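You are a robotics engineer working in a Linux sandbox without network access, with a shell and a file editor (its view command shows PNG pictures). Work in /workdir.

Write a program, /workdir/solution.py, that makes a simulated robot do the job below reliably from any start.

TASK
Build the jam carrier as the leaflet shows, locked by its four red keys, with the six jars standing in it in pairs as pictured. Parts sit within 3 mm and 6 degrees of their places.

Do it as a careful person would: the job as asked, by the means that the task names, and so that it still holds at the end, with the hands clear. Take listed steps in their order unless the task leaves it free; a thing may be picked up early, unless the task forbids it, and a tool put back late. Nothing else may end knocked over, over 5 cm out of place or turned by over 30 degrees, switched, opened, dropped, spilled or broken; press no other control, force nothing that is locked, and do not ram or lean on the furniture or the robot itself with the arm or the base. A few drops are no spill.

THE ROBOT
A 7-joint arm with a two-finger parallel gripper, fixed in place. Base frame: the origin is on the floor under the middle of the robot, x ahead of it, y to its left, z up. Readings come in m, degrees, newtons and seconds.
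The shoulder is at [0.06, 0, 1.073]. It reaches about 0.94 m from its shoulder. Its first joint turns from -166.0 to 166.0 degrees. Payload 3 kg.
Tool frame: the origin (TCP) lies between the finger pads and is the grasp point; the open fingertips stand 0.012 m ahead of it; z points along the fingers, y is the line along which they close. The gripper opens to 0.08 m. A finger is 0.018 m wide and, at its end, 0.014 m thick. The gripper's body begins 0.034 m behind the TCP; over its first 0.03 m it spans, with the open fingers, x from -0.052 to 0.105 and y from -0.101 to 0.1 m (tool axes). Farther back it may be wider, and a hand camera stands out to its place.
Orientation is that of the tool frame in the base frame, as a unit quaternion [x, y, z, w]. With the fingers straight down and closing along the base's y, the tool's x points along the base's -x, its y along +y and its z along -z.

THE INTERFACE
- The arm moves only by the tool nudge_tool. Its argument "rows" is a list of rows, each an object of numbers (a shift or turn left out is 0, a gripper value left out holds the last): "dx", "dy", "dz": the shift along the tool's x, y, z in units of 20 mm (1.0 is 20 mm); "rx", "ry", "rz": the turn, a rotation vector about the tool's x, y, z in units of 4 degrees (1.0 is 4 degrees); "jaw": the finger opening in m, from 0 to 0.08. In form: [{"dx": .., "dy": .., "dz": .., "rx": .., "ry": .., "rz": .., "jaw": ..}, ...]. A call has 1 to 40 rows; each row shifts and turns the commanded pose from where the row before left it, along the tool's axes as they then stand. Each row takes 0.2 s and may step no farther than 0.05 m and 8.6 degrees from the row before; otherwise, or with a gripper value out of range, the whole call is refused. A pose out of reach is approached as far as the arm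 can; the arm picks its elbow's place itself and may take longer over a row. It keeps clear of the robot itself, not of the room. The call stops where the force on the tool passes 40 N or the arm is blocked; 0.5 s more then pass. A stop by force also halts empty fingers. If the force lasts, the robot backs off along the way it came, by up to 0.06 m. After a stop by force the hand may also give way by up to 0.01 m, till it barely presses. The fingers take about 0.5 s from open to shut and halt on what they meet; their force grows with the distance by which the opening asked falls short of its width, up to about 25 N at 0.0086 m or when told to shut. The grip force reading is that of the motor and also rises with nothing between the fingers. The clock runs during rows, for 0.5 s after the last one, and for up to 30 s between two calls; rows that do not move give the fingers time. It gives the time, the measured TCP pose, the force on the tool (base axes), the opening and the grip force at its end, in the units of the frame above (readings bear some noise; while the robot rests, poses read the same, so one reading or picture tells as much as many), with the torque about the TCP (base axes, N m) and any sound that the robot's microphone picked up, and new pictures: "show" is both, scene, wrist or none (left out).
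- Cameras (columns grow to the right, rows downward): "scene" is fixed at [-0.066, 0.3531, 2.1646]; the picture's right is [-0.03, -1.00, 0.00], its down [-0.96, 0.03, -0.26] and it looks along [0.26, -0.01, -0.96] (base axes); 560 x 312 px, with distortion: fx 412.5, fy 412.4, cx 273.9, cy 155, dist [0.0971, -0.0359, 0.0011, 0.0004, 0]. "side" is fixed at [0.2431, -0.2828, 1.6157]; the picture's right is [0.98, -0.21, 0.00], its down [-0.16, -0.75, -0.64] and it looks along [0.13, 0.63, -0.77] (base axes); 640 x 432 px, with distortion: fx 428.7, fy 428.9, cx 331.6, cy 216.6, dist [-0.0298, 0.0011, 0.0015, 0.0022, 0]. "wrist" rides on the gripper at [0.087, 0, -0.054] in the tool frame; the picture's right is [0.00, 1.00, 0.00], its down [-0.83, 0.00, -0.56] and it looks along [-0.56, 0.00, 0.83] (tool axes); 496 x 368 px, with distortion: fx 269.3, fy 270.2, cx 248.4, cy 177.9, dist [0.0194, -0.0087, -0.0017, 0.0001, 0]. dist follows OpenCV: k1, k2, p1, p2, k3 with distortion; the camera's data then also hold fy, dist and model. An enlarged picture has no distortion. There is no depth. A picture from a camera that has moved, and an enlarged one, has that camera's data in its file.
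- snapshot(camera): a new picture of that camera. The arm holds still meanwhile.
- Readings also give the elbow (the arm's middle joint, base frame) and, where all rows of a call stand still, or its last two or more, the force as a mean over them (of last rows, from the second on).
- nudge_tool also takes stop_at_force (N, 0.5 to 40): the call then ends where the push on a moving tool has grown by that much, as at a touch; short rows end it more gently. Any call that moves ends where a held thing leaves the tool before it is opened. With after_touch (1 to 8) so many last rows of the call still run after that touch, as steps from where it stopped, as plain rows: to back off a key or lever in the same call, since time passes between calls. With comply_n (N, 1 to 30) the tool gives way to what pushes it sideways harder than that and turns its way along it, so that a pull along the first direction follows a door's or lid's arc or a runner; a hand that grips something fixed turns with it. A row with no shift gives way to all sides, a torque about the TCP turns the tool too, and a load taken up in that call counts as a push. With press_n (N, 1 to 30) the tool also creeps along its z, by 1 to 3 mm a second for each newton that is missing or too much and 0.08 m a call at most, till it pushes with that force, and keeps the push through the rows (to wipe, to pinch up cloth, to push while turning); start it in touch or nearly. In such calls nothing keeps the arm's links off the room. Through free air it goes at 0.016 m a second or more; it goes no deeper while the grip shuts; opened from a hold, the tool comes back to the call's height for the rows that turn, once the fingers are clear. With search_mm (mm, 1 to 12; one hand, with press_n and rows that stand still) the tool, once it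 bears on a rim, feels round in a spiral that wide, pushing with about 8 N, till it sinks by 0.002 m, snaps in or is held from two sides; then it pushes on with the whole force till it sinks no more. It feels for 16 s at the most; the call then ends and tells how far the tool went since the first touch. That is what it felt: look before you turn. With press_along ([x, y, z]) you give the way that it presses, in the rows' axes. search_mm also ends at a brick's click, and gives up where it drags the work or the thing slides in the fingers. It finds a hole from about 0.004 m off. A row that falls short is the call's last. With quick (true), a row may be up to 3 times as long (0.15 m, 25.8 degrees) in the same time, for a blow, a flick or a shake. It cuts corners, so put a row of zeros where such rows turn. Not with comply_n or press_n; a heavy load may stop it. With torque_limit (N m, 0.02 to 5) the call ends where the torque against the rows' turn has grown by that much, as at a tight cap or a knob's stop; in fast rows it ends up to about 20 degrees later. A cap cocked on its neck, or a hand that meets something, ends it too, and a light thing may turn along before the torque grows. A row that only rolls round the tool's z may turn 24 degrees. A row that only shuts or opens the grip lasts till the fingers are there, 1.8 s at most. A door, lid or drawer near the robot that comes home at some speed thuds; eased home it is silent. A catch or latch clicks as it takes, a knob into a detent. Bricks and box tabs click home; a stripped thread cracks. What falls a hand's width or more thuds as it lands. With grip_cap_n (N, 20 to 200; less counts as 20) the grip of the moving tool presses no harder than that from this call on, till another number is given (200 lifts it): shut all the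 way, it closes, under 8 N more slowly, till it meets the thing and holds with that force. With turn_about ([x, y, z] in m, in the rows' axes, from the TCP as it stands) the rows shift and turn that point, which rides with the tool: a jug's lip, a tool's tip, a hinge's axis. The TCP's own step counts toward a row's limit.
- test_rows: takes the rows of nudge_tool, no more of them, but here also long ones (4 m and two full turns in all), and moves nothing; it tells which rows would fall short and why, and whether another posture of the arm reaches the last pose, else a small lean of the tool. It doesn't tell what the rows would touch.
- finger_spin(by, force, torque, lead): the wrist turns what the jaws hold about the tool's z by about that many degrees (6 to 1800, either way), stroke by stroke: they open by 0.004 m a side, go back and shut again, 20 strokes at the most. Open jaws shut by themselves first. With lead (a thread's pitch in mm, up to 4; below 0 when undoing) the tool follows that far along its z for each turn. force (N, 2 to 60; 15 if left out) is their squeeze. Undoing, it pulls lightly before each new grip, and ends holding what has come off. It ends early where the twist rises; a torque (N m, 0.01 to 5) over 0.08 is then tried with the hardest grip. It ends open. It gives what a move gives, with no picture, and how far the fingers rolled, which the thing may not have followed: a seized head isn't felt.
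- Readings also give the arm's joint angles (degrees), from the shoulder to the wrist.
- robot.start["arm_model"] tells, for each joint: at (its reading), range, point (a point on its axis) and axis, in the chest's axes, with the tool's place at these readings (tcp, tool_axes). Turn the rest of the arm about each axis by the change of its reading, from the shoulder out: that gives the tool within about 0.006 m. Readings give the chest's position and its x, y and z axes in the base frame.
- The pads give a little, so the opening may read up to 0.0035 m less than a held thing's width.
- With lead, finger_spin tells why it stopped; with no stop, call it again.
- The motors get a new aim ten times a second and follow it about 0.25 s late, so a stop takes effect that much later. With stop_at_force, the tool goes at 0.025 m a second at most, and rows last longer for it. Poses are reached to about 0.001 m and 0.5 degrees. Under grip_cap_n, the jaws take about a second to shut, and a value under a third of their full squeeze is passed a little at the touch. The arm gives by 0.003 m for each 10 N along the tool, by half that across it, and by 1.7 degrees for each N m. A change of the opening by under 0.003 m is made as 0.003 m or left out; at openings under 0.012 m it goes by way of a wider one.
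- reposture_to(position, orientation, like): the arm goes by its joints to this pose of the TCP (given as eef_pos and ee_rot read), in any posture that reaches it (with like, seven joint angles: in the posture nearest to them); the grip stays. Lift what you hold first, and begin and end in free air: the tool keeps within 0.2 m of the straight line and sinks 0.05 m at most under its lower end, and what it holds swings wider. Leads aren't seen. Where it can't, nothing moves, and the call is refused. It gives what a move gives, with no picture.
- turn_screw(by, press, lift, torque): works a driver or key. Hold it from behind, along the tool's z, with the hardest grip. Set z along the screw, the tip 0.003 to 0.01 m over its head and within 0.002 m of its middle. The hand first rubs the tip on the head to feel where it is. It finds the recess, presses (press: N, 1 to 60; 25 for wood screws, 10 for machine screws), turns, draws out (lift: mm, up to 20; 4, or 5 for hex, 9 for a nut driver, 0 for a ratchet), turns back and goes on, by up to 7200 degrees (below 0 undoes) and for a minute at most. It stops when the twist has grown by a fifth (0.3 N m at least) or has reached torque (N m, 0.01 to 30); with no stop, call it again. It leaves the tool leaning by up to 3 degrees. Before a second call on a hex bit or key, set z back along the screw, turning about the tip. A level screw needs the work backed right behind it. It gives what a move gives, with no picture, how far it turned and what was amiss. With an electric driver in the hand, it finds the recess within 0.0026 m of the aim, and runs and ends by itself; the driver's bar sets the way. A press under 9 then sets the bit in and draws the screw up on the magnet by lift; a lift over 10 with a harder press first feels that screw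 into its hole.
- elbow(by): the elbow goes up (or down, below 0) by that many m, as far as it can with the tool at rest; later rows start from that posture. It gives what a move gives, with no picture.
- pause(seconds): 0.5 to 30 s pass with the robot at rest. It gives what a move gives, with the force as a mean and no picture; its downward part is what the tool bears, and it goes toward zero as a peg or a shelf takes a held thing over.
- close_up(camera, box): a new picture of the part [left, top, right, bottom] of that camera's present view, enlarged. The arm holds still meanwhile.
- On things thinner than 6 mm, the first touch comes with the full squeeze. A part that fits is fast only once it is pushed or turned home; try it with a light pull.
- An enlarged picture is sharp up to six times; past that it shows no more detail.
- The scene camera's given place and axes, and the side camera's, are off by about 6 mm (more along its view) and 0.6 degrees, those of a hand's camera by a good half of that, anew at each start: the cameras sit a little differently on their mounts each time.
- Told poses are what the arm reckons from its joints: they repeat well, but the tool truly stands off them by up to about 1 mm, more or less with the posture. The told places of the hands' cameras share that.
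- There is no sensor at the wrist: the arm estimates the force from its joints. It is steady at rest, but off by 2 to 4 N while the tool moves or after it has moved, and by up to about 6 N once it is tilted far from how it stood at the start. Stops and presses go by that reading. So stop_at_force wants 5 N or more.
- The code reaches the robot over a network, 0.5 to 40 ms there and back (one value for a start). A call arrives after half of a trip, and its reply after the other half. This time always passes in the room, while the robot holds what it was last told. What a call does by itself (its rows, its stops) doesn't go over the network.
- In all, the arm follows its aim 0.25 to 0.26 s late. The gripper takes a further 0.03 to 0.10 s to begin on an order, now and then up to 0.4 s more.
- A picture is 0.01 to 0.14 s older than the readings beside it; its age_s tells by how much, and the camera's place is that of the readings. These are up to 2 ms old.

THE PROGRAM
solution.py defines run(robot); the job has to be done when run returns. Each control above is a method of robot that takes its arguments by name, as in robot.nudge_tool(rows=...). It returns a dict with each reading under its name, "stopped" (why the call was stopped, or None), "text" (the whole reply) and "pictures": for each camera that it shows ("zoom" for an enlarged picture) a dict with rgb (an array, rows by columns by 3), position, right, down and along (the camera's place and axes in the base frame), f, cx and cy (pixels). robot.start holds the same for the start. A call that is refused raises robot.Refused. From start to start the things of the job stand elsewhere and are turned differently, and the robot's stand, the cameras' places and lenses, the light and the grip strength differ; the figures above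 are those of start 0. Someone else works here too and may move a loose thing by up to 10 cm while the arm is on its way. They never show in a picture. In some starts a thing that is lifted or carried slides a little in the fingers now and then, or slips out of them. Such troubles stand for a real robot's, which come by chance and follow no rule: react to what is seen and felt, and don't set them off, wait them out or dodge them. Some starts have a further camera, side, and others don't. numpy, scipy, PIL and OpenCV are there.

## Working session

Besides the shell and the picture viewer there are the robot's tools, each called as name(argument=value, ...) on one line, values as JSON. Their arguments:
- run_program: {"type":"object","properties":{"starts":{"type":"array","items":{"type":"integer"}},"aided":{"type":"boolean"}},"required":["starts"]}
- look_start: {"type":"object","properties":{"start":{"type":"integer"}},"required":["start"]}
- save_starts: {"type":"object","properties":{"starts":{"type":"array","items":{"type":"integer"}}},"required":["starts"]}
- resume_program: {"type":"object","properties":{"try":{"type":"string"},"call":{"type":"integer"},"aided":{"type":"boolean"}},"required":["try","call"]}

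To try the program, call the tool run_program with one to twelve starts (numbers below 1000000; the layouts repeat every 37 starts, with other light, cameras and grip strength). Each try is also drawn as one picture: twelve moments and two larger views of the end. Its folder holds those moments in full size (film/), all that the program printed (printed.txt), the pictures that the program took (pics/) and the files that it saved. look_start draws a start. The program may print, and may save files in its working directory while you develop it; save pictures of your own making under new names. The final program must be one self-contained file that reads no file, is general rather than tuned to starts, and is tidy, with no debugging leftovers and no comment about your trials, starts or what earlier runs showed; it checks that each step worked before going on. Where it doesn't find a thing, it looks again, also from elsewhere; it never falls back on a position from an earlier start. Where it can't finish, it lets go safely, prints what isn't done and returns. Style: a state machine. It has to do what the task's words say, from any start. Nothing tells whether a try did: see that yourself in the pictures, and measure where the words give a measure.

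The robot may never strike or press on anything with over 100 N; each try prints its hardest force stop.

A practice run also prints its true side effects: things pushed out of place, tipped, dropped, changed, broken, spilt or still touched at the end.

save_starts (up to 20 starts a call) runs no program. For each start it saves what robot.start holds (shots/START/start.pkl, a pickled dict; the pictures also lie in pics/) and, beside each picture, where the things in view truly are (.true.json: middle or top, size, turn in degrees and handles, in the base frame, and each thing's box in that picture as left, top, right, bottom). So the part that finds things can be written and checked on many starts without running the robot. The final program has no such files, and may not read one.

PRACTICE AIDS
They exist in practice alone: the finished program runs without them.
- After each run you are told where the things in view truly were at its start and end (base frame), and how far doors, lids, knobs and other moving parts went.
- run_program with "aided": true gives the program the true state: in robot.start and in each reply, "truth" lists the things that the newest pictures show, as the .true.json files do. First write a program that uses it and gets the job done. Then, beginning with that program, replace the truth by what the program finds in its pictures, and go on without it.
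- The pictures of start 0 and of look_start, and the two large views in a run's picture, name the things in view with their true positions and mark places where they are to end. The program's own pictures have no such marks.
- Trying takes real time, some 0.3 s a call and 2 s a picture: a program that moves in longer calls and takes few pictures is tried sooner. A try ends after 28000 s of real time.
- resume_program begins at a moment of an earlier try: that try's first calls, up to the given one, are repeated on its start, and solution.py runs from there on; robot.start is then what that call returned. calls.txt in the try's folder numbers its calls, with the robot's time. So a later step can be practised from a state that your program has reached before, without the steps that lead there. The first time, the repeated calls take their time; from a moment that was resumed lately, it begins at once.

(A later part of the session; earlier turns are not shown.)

```bash
cd /workdir && sed -n 1,260p src/e_plan.py
```

```text
# ---------------------------------------------------------------- planning

HOVER = 100.0
TABLE_MARGIN = 90.0
MOVABLE = {RED_KEY: 2.0, HANDLE_BAR: 4.0, **{jar: 2.0 for jar in JARS}}
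# The room that building needs, in the carrier's frame: half length, half width and the height that may stand there.
ROOM = ((160, 90, 0), (255, 25, 0), (195, 115, 48), (130, 175, 85))
LATE_ROOM = ((140, 90, 0), (130, 175, 85))
FLOOR_ROOM = ((131, 28, 0), (94, 72, 0))
CARRIER_ROOM = ((125, 84, 0),)
BAR_SHOVES = dict(push_bar=Hold(0, grasp(71, 17), 20), centre_bar=Hold(0, grasp(0, 17), 20))
KEY_TOOL, DIVIDER_TOOL = grasp(-116.5, 46, -41), spin(Z, 90) @ grasp(35, 71, 48)


class Step:
    """A part to be built in. Each goal is a seat in the carrier and the pose at which the part is lowered.

    It is brought to `hover` above that pose, held off it in one of the ways `askew`; `within` is how near its seat it must be seen.
    """

    def __init__(self, kind, method, seats, away=0.0, proud=0.0, turns=None, room=LATE_ROOM, hover=HOVER, askew=(UPRIGHT,),
                 within=3.0):
        self.kind, self.method, self.room, self.within = kind, method, room, within
        self.hovers = [shift(0, 0, hover) @ T for T in askew]
        self.goals = [(end @ seat @ turn, end @ shift(-away, 0, proud) @ seat @ turn)
                      for end, seat in seats for turn in turns or kind.turns]


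THREAD_BAR, PUSH_BAR, CENTRE_BAR = [
    Step(HANDLE_BAR, method, [(end, shift(x, 0, 128)) for end in BOTH_WAYS], away, turns=[UPRIGHT], hover=30)
    for method, x, away in (('thread_bar', -95, 148), ('push_bar', 0, 0), ('centre_bar', 0, 0))]


def leaflet_steps():
    """The steps in the leaflet's order, but for those of the bar, which come before the last two keys."""
    def pair(kind, method, seat, **options):
        return [Step(kind, method, [(end, seat)], **options) for end in BOTH_WAYS]

    return (pair(CARRIER_END, 'slide_on', shift(-95) @ spin(Z, 90), away=47, room=ROOM, hover=45)
            + pair(RED_KEY, 'drop_key', shift(-108.5, 0, 4), proud=4, turns=[UPRIGHT], room=ROOM, hover=60,
                   askew=[shift(-8)], within=6)
            + pair(CARRIER_SIDE, 'hang_side', shift(0, 64, 24))
            + [Step(LONG_DIVIDER, 'set_divider', [(UPRIGHT, shift(0, 0, 18))], askew=[spin(Z, 24), spin(Z, -24)])]
            + pair(SHORT_DIVIDER, 'cross_divider', shift(30.4, 0, 24) @ spin(Z, 90), proud=8)
            + [Step(JARS[k], 'stand_jar', [(UPRIGHT, shift(61 * (k - 1), y, 24))], within=5) for k in (1, 0, 2) for y in (-32, 32)]
            + pair(RED_KEY, 'pin_bar', shift(-108.5, 0, 124), proud=3, turns=[UPRIGHT], hover=52, askew=[shift(-5)], within=6))


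class Move:
    """A thing, the hold on it and where it is lowered: in the carrier for a step, else on the table or into a slot."""

    def __init__(self, thing, hold, entry, method, step=None, seat=None, slot=None):
        self.thing, self.hold, self.width = thing, hold, hold.width
        self.entry, self.method, self.step, self.seat, self.slot = entry, method, step, seat, slot


def intrusion(points, T, room):
    """How deep each point reaches into the room of a carrier standing at T."""
    x, y, z = np.moveaxis(np.abs(apply(inv(T), points)), -1, 0)
    return np.max([np.where(z >= height, np.minimum(length - x, width - y), -99) for length, width, height in room], 0)


def leant(slot, share=1.0):
    """The turn that takes a plate from standing straight in a slot to leaning in it."""
    axis = slot.rack.pose @ shift(0, slot.y, (8 + slot.rack.shape.high[2]) / 2)
    return axis @ spin(X, share * slot.lean) @ inv(axis)


class Planner:
    def __init__(self, world, kinematics):
        self.world, self.kinematics = world, kinematics
        self.lean_strains = {}
        self.site, self.room, self.lane, self.stuck = None, ROOM, [], []

    def costs(self, tools, gaps, obstacles, rises=(0, 15, 40, 70, HOVER), least=0.8, back=0):
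        """For each pose of the tool, what it costs to come down to it, the last `back` along the fingers; infinite where it can't."""
        q, spare = self.kinematics.solve(tools)
        spare = np.minimum(spare, self.kinematics.leading_to([shifted(T @ shift(0, 0, -back), rises[-1] * Z) for T in tools], q)[1])
        joints, gaps = self.kinematics.forward(q)[1], np.broadcast_to(gaps, len(tools))
        costs = np.full(len(tools), np.inf)
        for k in np.flatnonzero(spare > 2):
            room = obstacles.arm_clearance(joints[k])
            for behind, rise in [(behind, 0) for behind in range(0, back, 15)] + [(back, rise) for rise in rises]:
                if room > least:
                    room = min(room, obstacles.clearance(shifted(tools[k] @ shift(0, 0, -behind), rise * Z), gaps[k]))
            if room > least:
                costs[k] = max(8 - room, 0) ** 2 / 8 + max(14 - spare[k], 0) ** 2 / 40 + max(abs(q[k, 4]) - 70, 0) / 40
        return costs

    def narrow(self, holds, poses, obstacles, choice, room=np.inf, backs=(0, 30)):
        """The holds that work on a part at one of the poses, the cheapest first, each with its access noted as `choice`."""
        found = []
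        for back in backs:
            if holds:
                gaps = [hold.width + min(room, hold.room) for hold in holds for _ in poses]
                costs = self.costs([T @ hold.pose for hold in holds for T in poses], gaps, obstacles, back=back).reshape(len(holds), -1)
                found += [hold._replace(cost=hold.cost + cost.min() + back / 15, **{choice: Access(cost.argmin(), back)})
                          for hold, cost in zip(holds, costs) if cost.min() < np.inf]
                holds = [hold for hold, cost in zip(holds, costs) if cost.min() == np.inf]
        return sorted(found, key=lambda hold: hold.cost)

    def picks(self, holds, kind, T, obstacles):
        return self.narrow(holds, [T @ turn for turn in kind.turns], obstacles, 'pick')

    def next_move(self, step, may_drag):
        """What to do next toward a step: clear the site, drag the floor there, regrip the part or build it in."""
        world = self.world
        self.site, hold = self.best_site() if may_drag else (world.floor.pose, None)
        path = [] if hold is None else self.drag_path(self.site)
        self.lane = [apply(T, FLOOR.cloud[::5]) for T in path]
        for thing in self.movable():
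            points = apply(thing.pose, thing.shape.cloud)
            in_lane = any(intrusion(points, T, FLOOR_ROOM).max() > 0 for T in path[1:])
            hemmed = may_drag and intrusion(apply(thing.pose, thing.kind.reach), self.site, CARRIER_ROOM).max() > 0
            in_way = in_lane or intrusion(points, self.site, step.room[:1]).max() > 8
            if in_way or hemmed or intrusion(points, self.site, step.room).max() > (0 if may_drag else 8):
                for self.room in [step.room] + [step.room[:1]] * bool(in_way):
                    move = self.aside(thing) or self.make_room(thing)
                    if move:
                        return move
                if in_way and may_drag and thing not in self.stuck:
                    self.stuck.append(thing)
                    return self.next_move(step, may_drag)
                self.room = FLOOR_ROOM
                move = self.aside(thing) if in_lane else in_way and self.rake(thing)
                if move or in_lane:
                    return move
        self.room = step.room
        if hold is not None:
            return Move(world.floor, hold, self.site, 'drag')
        if step.method in BAR_SHOVES:
            return self.shove(step)
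        loose = [t for t in world.of(step.kind) if t.seat is None]
        strays = [t for t in loose if t.stance or intrusion(t.middle, world.floor.pose, CARRIER_ROOM) > -10]
        return (self.build(step, strays) if 0 < len(strays) < len(loose) else None) or self.build(step, loose)

    def movable(self):
        return [t for t in self.world.things if t.kind in MOVABLE and t.seat is None]

    def shove(self, step):
        """A move that takes the bar as it hangs in the carrier, to slide it along."""
        bar, hold, options = self.world.bar, BAR_SHOVES[step.method], []
        for seat, entry in step.goals:
            turn = np.argmin([apart(bar.seat @ turn, seat)[1] for turn in bar.kind.turns])
            if step is CENTRE_BAR or (inv(seat) @ bar.seat)[0, 3] < 0:
                cost = self.costs([bar.pose @ bar.kind.turns[turn] @ hold.pose], hold.width + hold.room, self.world.obstacles())
                options.append((cost[0], Move(bar, hold._replace(pick=Access(turn)), entry, step.method, step, seat)))
        return min(options, key=lambda option: option[0])[1]

    def build(self, step, loose):
        """A move that builds one of these things in, or else brings one nearer to that."""
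        world, kind = self.world, step.kind
        entries = [world.floor.pose @ entry for _, entry in step.goals]
        arrivals = self.narrow(kind.grasps, entries, world.obstacles(*loose), 'drop', room=4, backs=(0,))
        options = [(hold.cost + np.linalg.norm(thing.middle - self.kinematics.shoulder) / 100, thing, hold)
                   for thing in loose for hold in self.picks(arrivals, kind, thing.pose, world.obstacles())[:1]]
        if options:
            _, thing, hold = min(options, key=lambda option: option[0])
            seat, entry = step.goals[hold.drop.number]
            return Move(thing, hold, entry, step.method, step, seat)
        loose.sort(key=lambda t: t.stance)
        for attempt, thing in itertools.product((self.aside, self.make_room, self.rake), loose if arrivals else ()):
            move = attempt(thing, arrivals)
            if move:
                return move
        return None

    def grid(self, pitch):
        """Places on the table within easy reach."""
        span = np.arange(-760, 761, pitch)
        places = np.array([(x, y, 0) for x in span for y in span if 330 < np.hypot(x, y) < 750], float)
        places += np.r_[self.kinematics.shoulder[:2], self.world.table]
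        return places[self.world.inside(places, TABLE_MARGIN) > 0]

    def spots(self, thing, rest, avoid):
        """Poses on free parts of the table, outside the room of the site, the roomiest first."""
        world = self.world
        others = np.vstack([apply(T, shape.cloud[::3]) for shape, T in world.bodies(thing)] + self.lane + list(avoid))
        tree = cKDTree(others[:, :2])
        places = self.grid(25)
        places = places[tree.query(places[:, :2])[0] > 25]
        centred = shift(*-apply(rest, thing.shape.middle)[:2]) @ rest
        outline = apply(centred, thing.shape.cloud[::9])
        needed, ranked = self.room if thing.kind in MOVABLE else FLOOR_ROOM, []
        for yaw in range(0, 1 if thing.kind in JARS and rest is UPRIGHT else 360, 30):
            points = apply(spin(Z, yaw), outline) + places[:, None]
            room = tree.query(points[..., :2])[0].min(1)
            reach = apply(spin(Z, yaw) @ centred, thing.kind.reach) + places[:, None]
            depth = np.maximum(intrusion(points, self.site, needed).max(1), intrusion(reach, self.site, CARRIER_ROOM).max(1))
            free = (room > 14) & (depth < -8) & (world.inside(points, TABLE_MARGIN).min(1) > -10)
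            cost = 0.05 * np.linalg.norm(places - thing.middle, axis=1) - np.minimum(room, 90)
            ranked += [(cost[k], shift(*places[k]) @ spin(Z, yaw) @ centred) for k in np.flatnonzero(free)]
        return [(T, None) for _, T in sorted(ranked, key=lambda spot: spot[0])][:300]

    def slots(self, thing, rest):
        """Free poses in the racks, each with its slot: a snug one for an upright plate, a wide one for a plate leaning on end."""
        world, thickness = self.world, 2 * thing.shape.high[1]
        centred = shift(*-apply(rest, thing.shape.middle)[:2]) @ rest
        length = apply(centred, thing.shape.corners)[:, 0].max()
        tree = cKDTree(world.obstacles(thing, *world.of(RACK_OF_SIDES), *world.of(RACK_OF_ENDS)).points)
        options = []
        for slot in SLOTS:
            (half, _, top), play = slot.rack.shape.high, slot.width - thickness
            for sense in ([0] * int(play == 1)) if rest is UPRIGHT else [1, -1] * int(slot.width > 8):
                leaning = slot._replace(rack=world.of(slot.rack)[0], lean=sense * np.degrees(np.arctan(play / (top - 8))))
                for share, turn in itertools.product((0, 0.5, -0.5, 0.9, -0.9), BOTH_WAYS):
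                    T = leant(leaning) @ leaning.rack.pose @ shift(share * (half - length), slot.y, 8) @ turn @ centred
                    far = np.linalg.norm((T[:3, 3] - self.kinematics.shoulder)[:2])
                    if tree.query(apply(T, thing.shape.cloud[::3]))[0].min() > 10:
                        options.append((abs(share) - min(play, 3) + max(far - 700, 0) / 60, T, leaning))
        return [(T, slot) for _, T, slot in sorted(options, key=lambda option: option[0])]

    def aside(self, thing, onward=None, avoid=(), ignoring=()):
        """A move that takes a thing from where it is and parks it."""
        picks = self.picks(thing.kind.grasps + thing.kind.regrips, thing.kind, thing.pose, self.world.obstacles(*ignoring))
        return self.park(thing, picks, onward, avoid, ignoring)

    def park(self, thing, holds, onward=None, avoid=(), ignoring=()):
        """A move that puts a thing down in the handiest rest that one of the holds allows.

        With `onward`, it goes where one of those holds can take it or, if it is not yet upright, where it can be turned further.
        """
        def suiting(rests, choice):
            return [hold for hold in choice if any(bare.clearance(rest @ turn @ hold.pose, hold.width + 10) > 0.9
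                                                   for rest in rests for turn in BOTH_WAYS)]

        kind = thing.kind
        others, bare = self.world.bodies(thing, *ignoring), Obstacles([], -8 * (kind in PLATES))
        for number, rest in enumerate(kind.rests[:thing.stance + 1]):
            slotted, fitting = kind in PLATES and number < 2, suiting([rest], holds)
            following = suiting(kind.rests[:number], suiting([rest], kind.regrips))[:12] if number else (onward or [])[:8]
            if onward and number == thing.stance and self.picks(following, kind, thing.pose, self.world.obstacles(*ignoring)):
                break
            for spot, slot in (self.slots(thing, rest) if slotted else self.spots(thing, rest, avoid)) if fitting else ():
                obstacles = Obstacles(others + [(thing.shape, spot)], self.world.table)
                for hold in self.narrow(fitting[:12], [spot @ T for T in kind.turns], obstacles, 'drop', room=10)[:1]:
                    entry = spot @ kind.turns[hold.drop.number]
                    if slot and self.costs([leant(slot, -1) @ entry @ hold.pose], hold.width, Obstacles(others, self.world.table)) == np.inf:
                        continue
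                    if not (onward and following) or self.picks(following, kind, spot, obstacles):
                        return Move(thing, hold, entry, 'slot_in' if slot else 'set_down', slot=slot)
        return None

    def make_room(self, thing, onward=None):
        """A move that takes away something that keeps the hand from this thing."""
        near = sorted((t for t in self.movable() if t is not thing),
                      key=lambda t: np.linalg.norm(apply(t.pose, t.shape.cloud) - thing.middle, axis=1).min())[:4]
        ring = np.array([thing.middle + r * level(a) for r in (50, 100) for a in range(0, 360, 20)])
        for group in [g for size in (1, 2, 3) for g in itertools.combinations(near, size)]:
            for blocker in group if self.aside(thing, onward, ignoring=group) else ():
                move = self.aside(blocker, avoid=[ring])
                if move:
                    return move
        return None

    def rake(self, thing, onward=None):
        """A move that draws a thing into the open, with the shut fingers pressed on it; it must be low or lie flat."""
        world, kind, shape = self.world, thing.kind, thing.shape
```

```bash
cd /workdir && sed -n 260,500p src/e_plan.py
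```

```text
        world, kind, shape = self.world, thing.kind, thing.shape
        upward = shape.normals @ thing.pose[2, :3] > 0.85
        normal = shape.normals[upward.argmax()]
        if kind in JARS or not upward.any() or np.ptp(shape.corners @ normal) > (40 if kind is RED_KEY and thing.stance else 21):
            return None
        inward = cKDTree(shape.rim[:, :3]).query(shape.skin)[0] * upward
        face = shape.skin[inward > min(inward.max() - 1, 5)]
        touches = [face[np.linalg.norm(face - shape.middle - share * size, axis=1).argmin()]
                   for size in np.diag(shape.high - shape.low) for share in (0, 0.2, -0.2, 0.4, -0.4)]
        holds = [Hold(np.linalg.norm(touch - thing.middle) / 15 + (touch - thing.middle)[2] / 3 + abs(lean) / 30,
                      inv(thing.pose) @ shift(*touch) @ spin(Z, yaw) @ grasp(0, tip_depth(lean) + 6, lean), 0, 0)
                 for touch in apply(thing.pose, np.unique(touches, axis=0))
                 for yaw in range(0, 360, 30) for lean in (0, 25, -25, 45, -45)]
        holds = self.narrow(holds, [thing.pose], world.obstacles(), 'pick')[:40]
        flat = resting(shape, pose(Rotation.align_vectors([Z], [thing.pose[:3, :3] @ normal])[0].as_matrix() @ thing.pose[:3, :3]))
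        flat = shifted(flat, (thing.middle - apply(flat, shape.middle)) * (1, 1, 0) + world.table * Z)
        others, moves = world.obstacles(thing), []

        def passes(hold, way):
            tools = [shifted(thing.pose @ hold.pose, share * way - 4 * Z) for share in np.linspace(0, 1, 8)]
            low = shifted(tools[-1], (world.table + 19 - tools[-1][2, 3]) * Z)
            return min(others.clearance(T, 0) for T in tools) > 1 and self.costs([low], 0, others) < np.inf

        for way in self.outlets(thing, others) if holds else ():
            for hold in itertools.islice((hold for hold in holds if passes(hold, way)), 1):
                moves.append(Move(thing, hold, shifted(flat, way), 'rake'))
                obstacles = Obstacles(world.bodies(thing) + [(shape, moves[-1].entry)], world.table)
                if self.picks(kind.grasps + kind.regrips, kind, moves[-1].entry, obstacles):
                    return moves[-1]
        return moves[0] if moves else None

    def outlets(self, thing, others):
        """Straight ways along which a thing can slide to where there is more room, the best first."""
        def room(way):
            return min(tall.query((thing.middle + way)[:2])[0], 140) + min(every.query(points + way)[0].min(), 25)

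        def rubbing(way):
            return (every.query(points + way, distance_upper_bound=2.5)[0] < np.inf).sum()

        points, every = apply(thing.pose, thing.shape.cloud[::2]) + 3.5 * Z, cKDTree(others.points)
        tall = cKDTree(others.points[others.points[:, 2] > self.world.table + 35, :2])
        most, ways = 1.3 * rubbing(0 * Z) + 2, []
        for direction in map(level, range(0, 360, 20)):
            for far in range(5, 200, 5):
                if rubbing(far * direction) > most or self.world.inside(points + far * direction, TABLE_MARGIN).min() < -20:
                    break
                if far % 25 == 0:
                    ways.append((room(far * direction) - 0.15 * far, far * direction))
        return [way for gain, way in sorted(ways, key=lambda option: -option[0])[:20] if gain > room(0 * Z) + 5]

    def best_site(self):
        """Where to build: the floor's pose there, and the grasp that drags it there if it has to move."""
        world, floor = self.world, self.world.floor
        things = [t for t in world.things if t is not floor and t.kind is not CARRIER_END]
        clouds = [np.vstack([apply(t.pose, t.shape.rim[::14, :3]), t.corners]) for t in things]
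        points, first = np.vstack(clouds), np.cumsum([0] + [len(c) for c in clouds[:-1]])
        reaches = np.vstack([apply(t.pose, t.kind.reach) for t in things])
        prices = np.array([MOVABLE.get(t.kind, 1000.0) + 100 * (t in self.stuck) for t in things])
        feet = np.array([(x, y, 0) for x in (-150, 150) for y in (-80, 80)])

        def price(depths):
            return np.where(depths > 0, prices, 0.3 * np.clip(1 + depths / 15, 0, 1)).sum()

        def depths_in(T):
            return np.maximum(np.maximum.reduceat(intrusion(points, T, ROOM), first),
                              intrusion(reaches, T, CARRIER_ROOM).reshape(len(things), -1).max(1))

        sites = [floor.pose] + [shift(*place) @ spin(Z, heading(floor.pose[:3, 0]) + turn)
                                for place in self.grid(20) if np.linalg.norm(place - floor.pose[:3, 3]) < 280
                                for turn in range(-130, 131, 10)]
        sites = [T for T in sites if T is floor.pose or world.inside(apply(T, feet)).min() > -15]
        costs = np.array([price(depths_in(T)) + (0 if T is floor.pose else 1.5 + np.dot(apart(T, floor.pose), (0.005, 0.012)))
                          for T in sites])
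        fixed = world.obstacles(floor, *[t for t in world.things if t.kind in MOVABLE or t.kind is CARRIER_END])
        best = (np.inf, floor.pose, None)
        for k in np.argsort(costs):
            T = sites[k]
            if costs[k] >= min(best[0], 500):
                break
            cost = costs[k] + self.lean_strain(T)
            cost += self.strain(T, fixed) if cost < best[0] else 0
            if cost >= best[0]:
                continue
            if T is floor.pose:
                best = (cost, T, None)
                continue
            path = self.drag_path(T)
            swept = np.max([intrusion(points, step, FLOOR_ROOM) for step in path[1:]], 0)
            depths = np.maximum(depths_in(T), np.maximum.reduceat(swept, first))
            cost += price(depths) - price(depths_in(T))
            obstacles = world.obstacles(floor, *[t for t, depth in zip(things, depths) if depth > 0])
            for hold in CARRIER_FLOOR.grasps if cost < best[0] else ():
                tools = [step @ hold.pose for step in path]
                if np.ptp(self.kinematics.solve(tools)[0][:, 6]) < 180:
                    strain = self.costs(tools, hold.width + hold.room, obstacles, rises=(0, 40, HOVER), least=4).max()
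                    best = min(best, (cost + strain / 4, T, hold), key=lambda site: site[0])
        return best[1:]

    def drag_path(self, site):
        """The floor's poses from where it lies to a site."""
        start = self.world.floor.pose
        way, turn = site[:3, 3] - start[:3, 3], wrap(heading(site[:3, 0]) - heading(start[:3, 0]))
        return [shifted(start, share * way) @ spin(Z, share * turn) for share in np.linspace(0, 1, 9)]

    def lean_strain(self, site):
        """What it costs the arm to lean in to the keys and dividers, also if the carrier shifts; it goes by reach and turn."""
        outward = (site[:3, 3] - self.kinematics.shoulder) * (1, 1, 0)
        reach, turn = 15 * round(np.linalg.norm(outward) / 15), 5 * round(wrap(heading(site[:3, 0]) - heading(outward), 180) / 5)
        if (reach, turn) not in self.lean_strains:
            T = shift(self.kinematics.shoulder[0] + reach, self.kinematics.shoulder[1], self.world.table) @ spin(Z, turn)
            tools = [T @ end @ tool for tool in (KEY_TOOL, DIVIDER_TOOL) for end in BOTH_WAYS]
            costs = self.costs(tools, 20, Obstacles([], self.world.table - 10), (0, HOVER))
            flips = 0.02 * np.abs(self.kinematics.solve(tools)[0][:, 2])
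            shifts = [shifted(T, far * X) @ spin(Z, a) @ end @ KEY_TOOL for far in (12, -12) for a in (6, -6) for end in BOTH_WAYS]
            brittle = (self.kinematics.solve(shifts)[1] < 3).sum()
            self.lean_strains[reach, turn] = (costs + flips)[:2].sum() + (costs + flips)[2:].min() + 1.5 * brittle
        return self.lean_strains[reach, turn]

    def strain(self, site, obstacles):
        """What the poses cost that leave the arm the least choice."""
        keys = [site @ end @ KEY_TOOL for end in BOTH_WAYS]
        sides = [site @ end @ shift(0, 64, 24) @ turn @ grasp(-33, 38) for end in BOTH_WAYS for turn in BOTH_WAYS]
        ends = [site @ end @ shift(-142, 0, 0) @ spin(Z, a) @ grasp(0, 152) for end in BOTH_WAYS for a in (90, -90)]
        bars = [site @ end @ shift(x, 0, 128) @ grasp(-20, 15) for end in BOTH_WAYS for x in (-245, 90)]
        costs = self.costs(keys + sides + ends + bars, 20, obstacles)
        for k in (10, 12):
            if obstacles.clearance(bars[k - 10], 20, (BAR, inv(grasp(-20, 15)))) < 15:
                costs[k] = np.inf
        return 0.2 * costs[:2].sum() + costs[2:10].reshape(4, 2).min(1).sum() + costs[10:].reshape(2, 2).max(1).min()

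    def view(self, target, distance, azimuths, elevations, thing=None):
        """The first of these views on a place that the arm can take, unless a later one shows much more of the thing."""
        tools = [shift(*target) @ spin(Z, azimuth) @ DOWN @ spin(Y, elevation - 55.8) @ shift(*-apply(CAMERA, distance * Z))
                 for azimuth in azimuths for elevation in elevations]
        costs = self.costs(tools, 80, self.world.obstacles(), rises=(0,), least=15)
        tools = [tool for tool, cost in zip(tools, costs) if cost < 1 and self.near_enough(apply(tool, (0, 0, -120)))]
        if thing is None or not tools:
            return tools[0] if tools else None
        points = apply(thing.pose, thing.shape.skin[::3])
        hidden = np.array([hidden_by(self.world.bodies(thing), points, (tool @ CAMERA)[:3, 3]).mean() for tool in tools])
        return tools[np.argmax(hidden < hidden.min() + 0.15)]

    def near_enough(self, point):
        """Whether a point is near enough to the robot or to the things for no wall to be feared there."""
        return self.world.outline is None or np.linalg.norm((point - self.kinematics.shoulder)[:2]) < 520 \
            or self.world.inside(point, 170) > 0

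    def route(self, start, joints, goal, onward, gap, obstacles, load=None):
        """Joint angles that lead from straight above or beside the start to straight above or beside the goal, or None.

        The way is clear of everything and as low as may be, and ends in a posture that suits the pose `onward`.
        """
        def room(T):
            return obstacles.clearance(T, gap, load)

        def leads(end, gate):
            least = min(room(end) - 1, 15)
            return all(room(between(end, gate, share)) > least for share in np.linspace(1, 0, int(apart(end, gate)[0] / 10) + 2))

        def options():
            if load:
                relief = Relief(obstacles, gap, load)
                gates = [next((gate for gate in self.gates(end, other, q, relief) if leads(end, gate[0])), None)
                         for end, other, q in zip(ends, ends[::-1], postures)]
                for swerve in (200, 0) if all(gates) else ():
                    yield self.bent(gates[0][1], gates[1][1], relief, load, swerve)
            for rise in (None, 0, 40, 80, 120, 170, 230, 300):
                gates = [self.lifted(end, q, end[2, 3] if rise is None else max(start[2, 3], goal[2, 3]) + rise)
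                         for end, q in zip(ends, postures)]
                if leads(start, gates[0][0]) and leads(goal, gates[1][0]):
                    yield self.sweep([q for _, q in gates])

        ends, postures = (start, goal), (joints, self.kinematics.leading_to([goal], self.kinematics.solve([onward])[0])[0][0])
        for sweep in options() if obstacles.clearance(goal, gap) > 0 else ():
            across, arms = self.kinematics.forward(sweep)[:2]
            if all(room(T) > 18 and obstacles.arm_clearance(arm) > 5 for T, arm in zip(across[1:], arms[1:])):
                return sweep
        return None

    def gates(self, end, other, joints, relief):
        """Poses in free air near one end of a way, each with its joint angles, the lowest and nearest first."""
        offsets = np.array([0 * Z] + [far * level(a) for far in (25, 50, 90, 140) for a in range(0, 360, 30)])
        offsets[:, 2] = (relief.lowest(end, offsets) - end[2, 3]).clip(0)
        costs = offsets[:, 2] + 0.3 * np.linalg.norm(offsets, axis=1) + 0.2 * np.linalg.norm(offsets + (end - other)[:3, 3], axis=1)
        tools = [shifted(end, offset) for offset in offsets[costs.argsort()]
                 if not offset[:2].any() or self.world.inside(end[:3, 3] + offset) > 0]
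        q, spare = self.kinematics.settle([end] + tools, [joints] * (len(tools) + 1))
        return [(T, posture) for T, posture, left in zip(tools, q[1:], spare[1:])
                if left > min(spare[0], 6) - 2 and abs(posture[4] - joints[4]) < 40]

    def bent(self, first, last, relief, load, swerve):
        """A sweep bent so that the load goes low and round what is tall, for it to come to no harm if it slips."""
        kinematics, (shape, within) = self.kinematics, load
        sweep = np.linspace(first, last, max(len(self.sweep([first, last])), 12))
        tools = kinematics.forward(sweep)[0]
        offsets = np.array(list(itertools.product(*[range(-swerve, swerve + 1, 25)] * 2, [0])), float)
        home, moves = len(offsets) // 2, offsets - offsets[:, None]
        allowed = np.abs(moves).max(2) < 51
        costs, choices = np.where(np.arange(len(offsets)) == home, 0, np.inf), []
        for before, T in zip(tools, tools[1:]):
            corners, places = apply(T @ within, shape.corners), T[:3, 3] + offsets
            fall = relief.lowest(T, offsets) - T[2, 3] + corners[:, 2].min() - self.world.table
            risk = 1 + fall / 25 + np.clip(60 - self.world.inside(corners.mean(0) + offsets), 0, None) / 40
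            reach = np.linalg.norm((places - 200 * T[:3, 2] - kinematics.shoulder)[:, :2], axis=1)
            safe = (self.world.inside(places) > 0) & (reach > 350) & (reach < 740)
            risk[~safe & offsets.any(1)] = np.inf
            length = np.linalg.norm(moves + (T - before)[:3, 3], axis=2) + np.linalg.norm(moves, axis=2) / 4 + 3
            totals = np.where(allowed, costs[:, None] + length * risk, np.inf)
            costs = totals.min(0)
            choices.append(totals.argmin(0))
        path = [home]
        for choice in choices[::-1]:
            path.append(choice[path[-1]])
        bends = gaussian_filter1d(offsets[path[::-1]], 0.8, axis=0)
        bends[[0, -1]] = 0
        tools[:, :3, 3] += bends
        least = np.array([tools[0, 2, 3], *map(relief.lowest, tools[1:-1]), tools[-1, 2, 3]])
        way = np.cumsum([0] + [np.hypot(*(b - a)[:2, 3]) + 2 * apart(a, b)[1] for a, b in zip(tools, tools[1:])])
        tools[1:-1, 2, 3] = (least - 1.2 * np.abs(way - way[:, None])).max(1)[1:-1]
        q, spare = kinematics.settle(tools, sweep)
        smooth = spare.min() > min(spare[0], spare[-1], 4) - 2 and np.abs(np.diff(q, axis=0)).max() < 25
        return self.sweep(q) if smooth else sweep

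    def lifted(self, T, joints, height):
        """The pose raised to a height and drawn in as far as the arm's reach asks, with its joint angles."""
        inward = unit((self.kinematics.shoulder - T[:3, 3]) * (1, 1, 0))
        tools = [shifted(T, (height - T[2, 3]) * Z + drawn * inward) for drawn in range(0, 300, 20)]
        q, spare = self.kinematics.settle(tools, [joints] * len(tools))
        best = np.argmax(spare > min(spare.max(), 0) - 4)
        return tools[best], q[best]

    def sweep(self, postures):
        """Even steps of the joints through some postures, each step a small one for the tool."""
        def at(shares):
            return np.stack([np.interp(shares, np.linspace(0, 1, len(postures)), angles) for angles in np.transpose(postures)], 1)

        shares = np.linspace(0, 1, 120)
        dense = self.kinematics.forward(at(shares))[0]
        way = np.cumsum([0] + [np.max(np.divide(apart(a, b), (19, 3.7))) + 1e-6 for a, b in zip(dense, dense[1:])])
        return at(np.interp(np.linspace(0, way[-1], int(way[-1]) + 2), way, shares))
```

```bash
cd /workdir && cat src/b_vision.py
```

```text
# ---------------------------------------------------------------- pictures

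# Ranges of hue (degrees) and saturation in the plane of log(red / green) and log(blue / green), the table being grey,
# each with the least brightness for which it holds.
HUES = dict(wood=[(-81, -47, 0.2, 0.9, 0), (-100, -47, 0.1, 0.4, 240)], brown=[(-52, -22, 0.17, 0.7, 0)],
            green=[(-168, -124, 0.22, 9, 0)], red=[(-14, 10, 0.45, 9, 0)], purple=[(30, 74, 0.22, 9, 0)],
            yellow=[(-98, -73, 0.36, 9, 0), (-80, -50, 0.8, 9, 0)])


def ramp(value, width):
    return np.clip(0.5 + value / width, 0, 1)


class Picture:
    """A picture without distortion, with the camera's pose and the hand's parts that are in front."""

    def __init__(self, data, tool, mount, in_front=(), grey=(0, 0)):
        rgb = np.ascontiguousarray(data['rgb'])
        self.f = np.array([data['f'], data.get('fy', data['f'])], float)
        self.c = np.array([data['cx'], data['cy']], float)
        self.size = np.array(rgb.shape[1::-1])
        if np.any(data.get('dist', 0)):
            K = np.array([[self.f[0], 0, self.c[0]], [0, self.f[1], self.c[1]], [0, 0, 1]])
            maps = cv2.initUndistortRectifyMap(K, np.array(data['dist'], float), None, K, rgb.shape[1::-1], cv2.CV_32F)
            rgb = cv2.remap(rgb, *maps, cv2.INTER_CUBIC, borderMode=cv2.BORDER_REPLICATE)
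        self.rgb = cv2.GaussianBlur(rgb.astype(np.float32), (0, 0), 0.6)
        self.tool, self.camera = tool, tool @ mount
        self.in_front, self.grey = list(in_front), grey
        self.maps = {}

    def project(self, points):
        v = (points - self.camera[:3, 3]) @ self.camera[:3, :3]
        return v[..., :2] / np.maximum(v[..., 2:], 1.0) * self.f + self.c

    def shows(self, pixels, border=2):
        return ((pixels > border) & (pixels < self.size - 1 - border)).all(-1)

    def ray(self, pixels):
        return unit(np.concatenate([(pixels - self.c) / self.f, np.ones(np.shape(pixels)[:-1] + (1,))], -1)
                    @ self.camera[:3, :3].T)

    def chroma(self):
        light = np.log(cv2.GaussianBlur(self.rgb, (0, 0), 0.6).clip(0) + 6)
        return light[..., [0, 2]] - light[..., [1]] - np.float32(self.grey)

    def colour(self, name):
        """How much each pixel is of that colour, from 0 to 1; print counts as part of the paper round it."""
        if name not in self.maps:
            chroma = self.chroma()
            hue, saturation = heading(chroma.transpose(2, 0, 1)), np.linalg.norm(chroma, axis=2)
            light = self.rgb.max(2)
            if name == 'paper':
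                share = ramp(0.2 - saturation, 0.08) * ramp(light / np.median(light[saturation < 0.1]) - 1.17, 0.12)
                share = cv2.morphologyEx(share, cv2.MORPH_CLOSE, cv2.getStructuringElement(cv2.MORPH_ELLIPSE, (51, 51)))
            else:
                share = np.max([ramp(np.minimum(hue - low, high - hue), 6) * (light >= bright)
                                * ramp(np.minimum(saturation - least, most - saturation), 0.1)
                                for low, high, least, most, bright in HUES[name]], 0)
            self.maps[name] = share.astype(np.float32)
        return self.maps[name]

    def coloured(self, shape, T, colour, others):
        """For each point of a shape that should be in plain view, how much it is of that colour."""
        points, eye = apply(T, shape.skin), self.camera[:3, 3]
        points = points[(((shape.normals @ T[:3, :3].T) * unit(eye - points)).sum(1) > 0.3) & self.shows(self.project(points), 6)]
        points = points[~hidden_by(others + self.in_front, points, eye)]
        return sample(self.colour(colour), self.project(points)) if len(points) else np.empty(0)

    def silhouette(self, bodies, grow=0):
        mask = np.zeros(self.size[::-1], np.uint8)
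        for shape, T in bodies:
            for prism in shape.prisms:
                low, high = (self.project(apply(T, prism.lift(prism.a, h))) for h in (prism.low, prism.high))
                ahead = prism.following
                faces = [low[prism.outer], high[prism.outer]] + list(np.stack([low, low[ahead], high[ahead], high], 1))
                for face in faces:
                    cv2.fillPoly(mask, [np.clip(face * 8, -8e4, 8e4).astype(np.int32)], 1, shift=3)
        return cv2.dilate(mask, np.ones((2 * grow + 1,) * 2, np.uint8)) > 0

    def edge_distance(self, colour):
        """For each of eight directions, how many pixels it is to the nearest such edge beside that colour."""
        if ('edges', colour) not in self.maps:
            light = np.log(cv2.GaussianBlur(self.rgb, (0, 0), 0.8).clip(0) + 25) * 1000
            gu, gv = cv2.Sobel(light, -1, 1, 0), cv2.Sobel(light, -1, 0, 1)
            best = np.hypot(gu, gv).argmax(2)[..., None]
            gu, gv = (np.take_along_axis(g, best, 2)[..., 0] for g in (gu, gv))
            edge = cv2.Canny(gu.astype(np.int16), gv.astype(np.int16), 130, 260, L2gradient=True) > 0
            if colour is not None:
                edge &= cv2.dilate(self.colour(colour), np.ones((5, 5))) > 0.4
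            turn = np.degrees(np.arctan2(gv, gu))
            self.maps['edges', colour] = np.stack([
                cv2.distanceTransform((~(edge & (np.abs(wrap(turn - 22.5 * k, 180)) < 26))).astype(np.uint8),
                                      cv2.DIST_L2, 3) for k in range(8)]).clip(0, 255).round().astype(np.uint8)
        return self.maps['edges', colour]

    def near_edge(self, colour, pixels, normals, spread):
        """From 0 to 1, how near each pixel is to an edge beside that colour whose normal has about that heading."""
        u, v = np.clip(pixels + 0.5, 0, self.size - 1).astype(int).transpose(2, 0, 1)
        return np.exp(-0.5 * (self.edge_distance(colour)[np.round(normals / 22.5).astype(int) % 8, v, u] / spread) ** 2)


def sample(image, pixels):
    flat = pixels.reshape(-1, 2).astype(np.float32)
    padded = np.resize(flat, (-(-len(flat) // 1000), 1000, 2))
    values = cv2.remap(image, padded, None, cv2.INTER_LINEAR, borderMode=cv2.BORDER_REPLICATE)
    return values.reshape((-1,) + image.shape[2:])[:len(flat)].reshape(pixels.shape[:-1] + image.shape[2:])


class Edges:
    """The points on a shape's edges that a picture should show."""

    def __init__(self, picture, shape, T, others=(), spacing=4.0):
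        self.picture = picture
        eye = apply(inv(T), picture.camera[:3, 3])
        rim = shape.rim
        view = unit(eye - rim[:, :3])
        first, second = (view * rim[:, 6:9]).sum(1), (view * rim[:, 9:12]).sum(1)
        outline = (first > 0) != (second > 0)
        keep = outline | ((first > 0) & (second > 0) & (rim[:, 12] == 0))
        keep &= picture.shows(picture.project(apply(T, rim[:, :3])), 4)
        rim, outline = rim[keep], outline[keep]
        points = apply(T, rim[:, :3])
        step = picture.project(apply(T, rim[:, :3] + rim[:, 3:6] * shape.pitch)) - picture.project(points)
        run = np.floor(np.cumsum(np.minimum(np.linalg.norm(step, axis=1), spacing)) / spacing)
        keep = np.diff(run, prepend=-1) > 0
        keep[keep] = ~shape.hides(rim[keep, :3] + 0.2 * (rim[keep, 6:9] + rim[keep, 9:12]), eye)
        rim, outline, step = rim[keep], outline[keep], step[keep]
        out, across = rim[:, 6:9] + rim[:, 9:12], np.cross(rim[:, 3:6], eye - rim[:, :3])
        bulge = unit(np.where(outline[:, None], across * (across * out).sum(1, keepdims=True), out))
        rim[:, :3] += rim[:, 13:] * (bulge - 2 * out / (out * out).sum(1, keepdims=True))
        points = apply(T, rim[:, :3])
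        pixels = picture.project(points)
        normal = unit(step[:, ::-1] * (1, -1))
        outward = picture.project(apply(T, rim[:, :3] + rim[:, 6:9] + rim[:, 9:12])) - pixels
        normal *= np.where((normal * outward).sum(1) < 0, -1, 1)[:, None]
        depth = np.linalg.norm(points - picture.camera[:3, 3], axis=1)
        keep = np.ones(len(points), bool)
        for side in (-2.5, 2.5):
            beside = picture.camera[:3, 3] + picture.ray(pixels + side * normal) * (depth - 1.5)[:, None]
            keep &= ~hidden_by(list(others) + picture.in_front, beside, picture.camera[:3, 3])
        self.local, self.outline = rim[keep, :3], outline[keep]
        self.pixels, self.normal, self.scale = pixels[keep], normal[keep], picture.f[0] / depth[keep]
        self.count = int(keep.sum())

    def read(self, colour=None, reach=2.0):
        """Reads the contrast along a short line across each point."""
        half = int(np.clip(reach * np.median(self.scale), 4, 30))
        self.offsets = np.arange(-half - 1, half + 1.1, 0.5)
        line = self.pixels[:, None] + self.normal[:, None] * self.offsets[:, None]
        along = self.normal[:, None, ::-1] * (1, -1)
        profile = sum(sample(self.picture.rgb, line + k * along) for k in (-1.2, 0, 1.2)) / 3
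        self.change = change = np.linalg.norm(profile[:, 4:] - profile[:, :-4], axis=2)
        contrast = change / (np.linalg.norm(profile[:, 4:] + profile[:, :-4], axis=2) / 2 + 40)
        self.offsets, line = self.offsets[2:-2], line[:, 2:-2]
        self.strength = contrast ** 2 / (contrast ** 2 + 0.06 ** 2) * self.picture.shows(line)
        if colour is not None:
            own = self.picture.colour(colour)
            self.strength *= 0.25 + 0.75 * np.maximum(sample(own, line - 1.5 * self.normal[:, None]),
                                                      sample(own, line - 3.0 * self.normal[:, None]))
        self.strength[:, [0, -1]] = 0
        self.strength[:, 1:-1] *= (change[:, 1:-1] >= change[:, :-2]) & (change[:, 1:-1] > change[:, 2:])
        return self

    def predicted(self, T):
        return ((self.picture.project(apply(T, self.local)) - self.pixels) * self.normal).sum(1)

    def match(self, predicted, spread):
        """The offset of the likeliest edge near each predicted offset, and how much it counts."""
        miss = (self.offsets - predicted[:, None]) / (spread * np.hypot(self.scale, 1.5))[:, None]
        merit = self.strength * np.exp(-0.5 * miss ** 2)
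        rows, best = np.arange(self.count), np.clip(merit.argmax(1), 1, len(self.offsets) - 2)
        a, b, c = (self.change[rows, best + k] for k in (-1, 0, 1))
        return self.offsets[best] + 0.25 * np.clip((a - c) / np.minimum(a - 2 * b + c, -1e-6), -1, 1), merit[rows, best]

    def nearness(self, poses, colour, blur):
        """For each pose, how well the points lie on like edges of the picture."""
        pixels = self.picture.project(self.local @ poses[:, :3, :3].transpose(0, 2, 1) + poses[:, None, :3, 3])
        near = self.picture.near_edge(colour, pixels, heading(self.normal.T), np.hypot(blur * self.scale, 0.9))
        return (near * np.where(self.outline, 1.0, 0.5)).sum(1)


def slopes(predict, size=6):
    base = predict(np.zeros(size))
    return base, np.stack([(predict(0.01 * e) - base) / 0.01 for e in np.eye(size)], 1)


class Fit:
    """A shape's pose from its edges in some pictures.

    The first guess is trusted to within `slack`: three shifts and three turns in the axes of `frame`.
    `support` tells what share of the outline was found, and `latest` what share in the last picture.
    Edges count most where the shape's colour is beside them, except those of a jar, which is of clear glass.
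    """

    def __init__(self, shape, guess, pictures, slack, frame=None, others=(), colour=None):
        self.shape, self.pictures, self.others, self.colour = shape, pictures, others, None if shape is JAR else colour
        self.frame = guess @ shift(*shape.middle) if frame is None else frame
        self.within = inv(self.frame) @ guess
        self.slack = np.array(slack, float)
        self.six = np.zeros(6)
        self.support, self.latest, self.seen = 0.0, 0.0, 0
        self._scan()
        for spreads in ((1.0, 0.8, 0.6), (0.6, 0.45, 0.45)):
            edges = [e.read(self.colour) for e in self._edges(4.0)]
            for spread in spreads if edges else ():
                self._refine(edges, spread)

    @property
    def pose(self):
        return self._at(self.six)

    def _at(self, six):
        return self.frame @ motion(six) @ self.within

    def _edges(self, spacing):
        edges = [Edges(p, self.shape, self.pose, self.others, spacing) for p in self.pictures]
        return [e for e in edges if e.count > 3]

    def _scan(self):
        """Tries many poses within the slack, in ever smaller clouds round the best."""
        random = np.random.default_rng(0)
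        lever = np.r_[1, 1, 1, np.full(3, np.radians(self.shape.radius))]
        width = np.max(self.slack * lever)
        leaders = np.zeros((1, 6))
        while width > 0.6:
            edges = self._edges(4.0)
            total = sum(e.count for e in edges)
            if not edges:
                return
            if total > 240:
                edges = self._edges(total / 50)
            count = 2000 if len(leaders) == 1 else 900
            cloud = random.normal(size=(count, 6)) * np.minimum(self.slack, width / lever)
            trials = np.vstack([leaders, np.resize(leaders, (count, 6)) + cloud])
            width /= 3
            poses = self._at(trials)
            score = sum(e.nearness(poses, self.colour, width) for e in edges) / sum(e.count for e in edges)
            score -= 0.004 * ((trials / self.slack) ** 2).sum(1)
            leaders = []
            while len(leaders) < 20 and score.max() > -np.inf:
                leaders.append(trials[score.argmax()])
                score[np.linalg.norm((trials - leaders[-1]) * lever, axis=1) < 1.5 * width] = -np.inf
            self.six = leaders[0]

    def _refine(self, edges, spread):
        H, g = np.diag(self.slack ** -2.0), -self.six / self.slack ** 2
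        merits = []
        for e in edges:
            predicted, J = slopes(lambda d: e.predicted(self._at(self.six + d)))
            found, merit = e.match(predicted, spread)
            weight = merit / (0.8 ** 2 + (0.5 * e.scale) ** 2)
            H, g = H + J.T @ (J * weight[:, None]), g + J.T @ (weight * (found - predicted))
            merits.append(merit[e.outline])
        self.six = self.six + np.linalg.solve(H, g)
        self.latest = merits[-1].sum() / max(len(merits[-1]), 1)
        merits = np.concatenate(merits)
        self.support, self.seen = merits.sum() / max(len(merits), 1), len(merits)


class Search:
    """Looks for a shape of some colour anywhere on a round patch of the table.

    `known` lists the things found so far as shape, pose and colour: what they cover tells nothing.
    """

    def __init__(self, pictures, colour, known, middle, radius):
        self.pictures, self.colour, self.middle, self.radius = pictures, colour, np.asarray(middle, float), radius
        self.known = [(shape, T) for shape, T, _ in known]
        self.random = np.random.default_rng(0)
        self.evidence = []
        for p in pictures:
            own = p.colour(colour)
            blind = p.silhouette(p.in_front + [(s, T) for s, T, c in known if c in (colour, 'paper')], 2)
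            blind |= p.silhouette(self.known) & (own < 0.5)
            blind[[0, -1]] = blind[:, [0, -1]] = True
            self.evidence.append((2 * own - 1) * ~blind)

    def _seeds(self, heights):
        """As many places as heights are given: where the colour shows, if it is so high over the table. None if it shows nowhere."""
        rays = [(p.camera[:3, 3], p.ray(np.argwhere(evidence > 0.3)[:, ::-1])) for p, evidence in zip(self.pictures, self.evidence)]
        rays = np.vstack([np.c_[np.broadcast_to(eye, ways.shape), ways][ways[:, 2] < -0.05] for eye, ways in rays])
        if not len(rays):
            return []
        rays = self.random.choice(rays, (40, len(heights)))
        places = rays[..., :3] + rays[..., 3:] * ((self.middle[2] + heights - rays[..., 2]) / rays[..., 5])[..., None]
        places = places[np.linalg.norm((places - self.middle)[..., :2], axis=2) < self.radius]
        return np.resize(places, (len(heights), 3)) if len(places) else []

    def _overlap(self, skin, trials):
        """For each trial pose: the share of the surface that shows in the colour less the share that shows outside it."""
        turns, places = trials[:, :3, :3].transpose(0, 2, 1), trials[:, :3, 3]
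        points, normals = skin[:, :3] @ turns + places[:, None], skin[:, 3:] @ turns
        score = np.zeros(len(trials))
        for p, evidence in zip(self.pictures, self.evidence):
            facing = (normals @ unit(p.camera[:3, 3] - places)[..., None])[..., 0].clip(0)
            score += (sample(evidence, p.project(points)) * facing).mean(1)
        possible = (np.linalg.norm((places - self.middle)[:, :2], axis=1) < self.radius) & (points[..., 2].min(1) > self.middle[2] - 3)
        return np.where(possible, 2 * score, -np.inf)

    def _outline(self, rim, trials, blur):
        """For each trial pose: the share of its edges that lie on like edges of the pictures."""
        turns, places = trials[:, :3, :3].transpose(0, 2, 1), trials[:, :3, 3]
        points, score = rim[:, :3] @ turns + places[:, None], np.zeros(len(trials))
        for p in self.pictures:
            view = p.camera[:3, 3] - places
            first, second = [(rim[:, k:k + 3] @ turns @ view[..., None])[..., 0] > 0 for k in (6, 9)]
            pixels = p.project(points)
            step = p.project(points + rim[:, 3:6] @ turns) - pixels
            weight = np.where(first != second, 1, 0.5 * first * (rim[:, 12] == 0)) * np.linalg.norm(step, axis=2)
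            spread = np.hypot(blur * p.f[0] / np.linalg.norm(view, axis=1, keepdims=True), 0.9)
            near = p.near_edge(self.colour, pixels, heading(step.T).T + 90, spread) * p.shows(pixels)
            score += (near * weight).sum(1) / weight.sum(1).clip(1)
        return score

    def guesses(self, shape, rest, period, most, tumbled):
        """The likeliest poses of the shape resting so on the table or, if tumbled, tilted from that and lying on anything.

        Many random poses each climb toward a better match in ever smaller steps, and the worst are dropped on the way.
        """
        def rate(poses, blur):
            poses = poses.astype(np.float32)
            return self._overlap(skin, poses) + self._outline(rim, poses, blur)

        random, count = self.random, 9000 if tumbled else 1500
        skin = np.float32(random.permutation(np.c_[shape.skin - shape.middle, shape.normals])[:100])
        rim = np.float32(random.permutation(np.c_[shape.rim[:, :3] - shape.middle, shape.rim[:, 3:]])[:90])
        raised = np.where(random.random(count) < 0.7, random.exponential(20, count), random.uniform(20, 130, count))
        places = self._seeds(apply(rest, shape.middle)[2] + tumbled * raised)
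        if not len(places):
            return []
        places += random.normal(size=(count, 3)) * (0.3 * shape.radius * tumbled) * (1, 1, 0)
        trials = motion(np.c_[places, np.zeros((count, 2)), random.uniform(0, period, count)])
        trials = trials @ motion(tumbled * random.normal(size=(count, 6)) * (0, 0, 0, 22, 22, 0)) @ pose(rest[:3, :3])
        scores, climbers = rate(trials, 0.1 * shape.radius), 60 * most if tumbled else 10 * most
        for share in np.geomspace(0.25, 0.02, 14 if tumbled else 6):
            width, angle = share * shape.radius, np.degrees(share)
            leaders = self._distinct(trials, scores, 0.25 * shape.radius, shape.radius, int(climbers * (4 * share) + 2 * most))
            if not len(leaders):
                return []
            size = (len(leaders), count // 3 // len(leaders) + 2)
            steps = random.normal(size=size + (6,)) * random.uniform(0.1, 1, size + (1,)) * (np.arange(size[1]) > 0)[:, None]
            steps = motion(steps.reshape(-1, 6) * (width, width, tumbled * width, 1.5 * tumbled * angle, 1.5 * tumbled * angle, angle))
            trials = np.repeat(leaders, size[1], axis=0)
            trials[:, :3, :3], trials[:, :3, 3] = steps[:, :3, :3] @ trials[:, :3, :3], trials[:, :3, 3] + steps[:, :3, 3]
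            scores = rate(trials, 0.4 * width)
            best = scores.reshape(size).argmax(1) + size[1] * np.arange(size[0])
            trials, scores = trials[best], scores[best]
        return [T @ shift(*-shape.middle) for T in self._distinct(trials, scores, 0.3 * shape.radius, shape.radius, most)]

    @staticmethod
    def _distinct(trials, score, gap, lever, most):
        score, best = score.copy(), []
        marks = (trials[:, :3] * np.r_[np.full(3, 0.7 * lever), 1]).reshape(len(trials), -1)
        while len(best) < most and score.max() > -np.inf:
            best.append(score.argmax())
            score[((marks - marks[best[-1]]) ** 2).sum(1) < gap ** 2] = -np.inf
        return trials[best]

    def fill(self, shape, T):
        """How well the colour fills the shape's picture, or of a jar its lid's, and ends at its outline."""
        inside, outside = [], []
        for p, evidence in zip(self.pictures, self.evidence):
            mask, painted = (p.silhouette([(part, T)]).astype(np.uint8) for part in (shape, LID if shape is JAR else shape))
            inside.append(evidence[cv2.erode(painted, np.ones((3, 3))) > 0])
            outside.append(evidence[cv2.dilate(mask, np.ones((9, 9))) > cv2.dilate(mask, np.ones((3, 3)))])
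        inside, outside = np.concatenate(inside), np.concatenate(outside)
        return (inside > 0).sum() / ((inside != 0).sum() + 20) - (outside > 0).sum() / ((outside != 0).sum() + 20)

    def sunk(self, shape, T):
        """The share of the shape that would be inside the table or a known thing, but for the block that keys stand in."""
        points = apply(T, shape.skin - 1.8 * shape.normals)
        within = [prism.contains(apply(inv(P), points)) for other, P in self.known if other is not BLOCK for prism in other.prisms]
        return np.any(within + [points[:, 2] < self.middle[2] - 2], 0).mean()

    def fit(self, shape, guess, tumbled):
        """A fit from one guess, with a `merit` up to 1. Edges that are not told by their colour are often found by chance."""
        loose = 2 + 0.04 * shape.radius
        turn = min(np.degrees(loose / shape.radius), 8)
        slack = (loose, loose, loose, 8, 8, turn) if tumbled else (loose, loose, 0.5, 0.2, 0.2, turn)
        fit = Fit(shape, guess, self.pictures, slack, shift(*apply(guess, shape.middle)), self.known, self.colour)
        outline = fit.support if fit.colour else 2 * fit.support - 0.7
        fit.merit = (outline + self.fill(shape, fit.pose)) / 2 - 2 * self.sunk(shape, fit.pose) - 0.06 * tumbled
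        return fit
```

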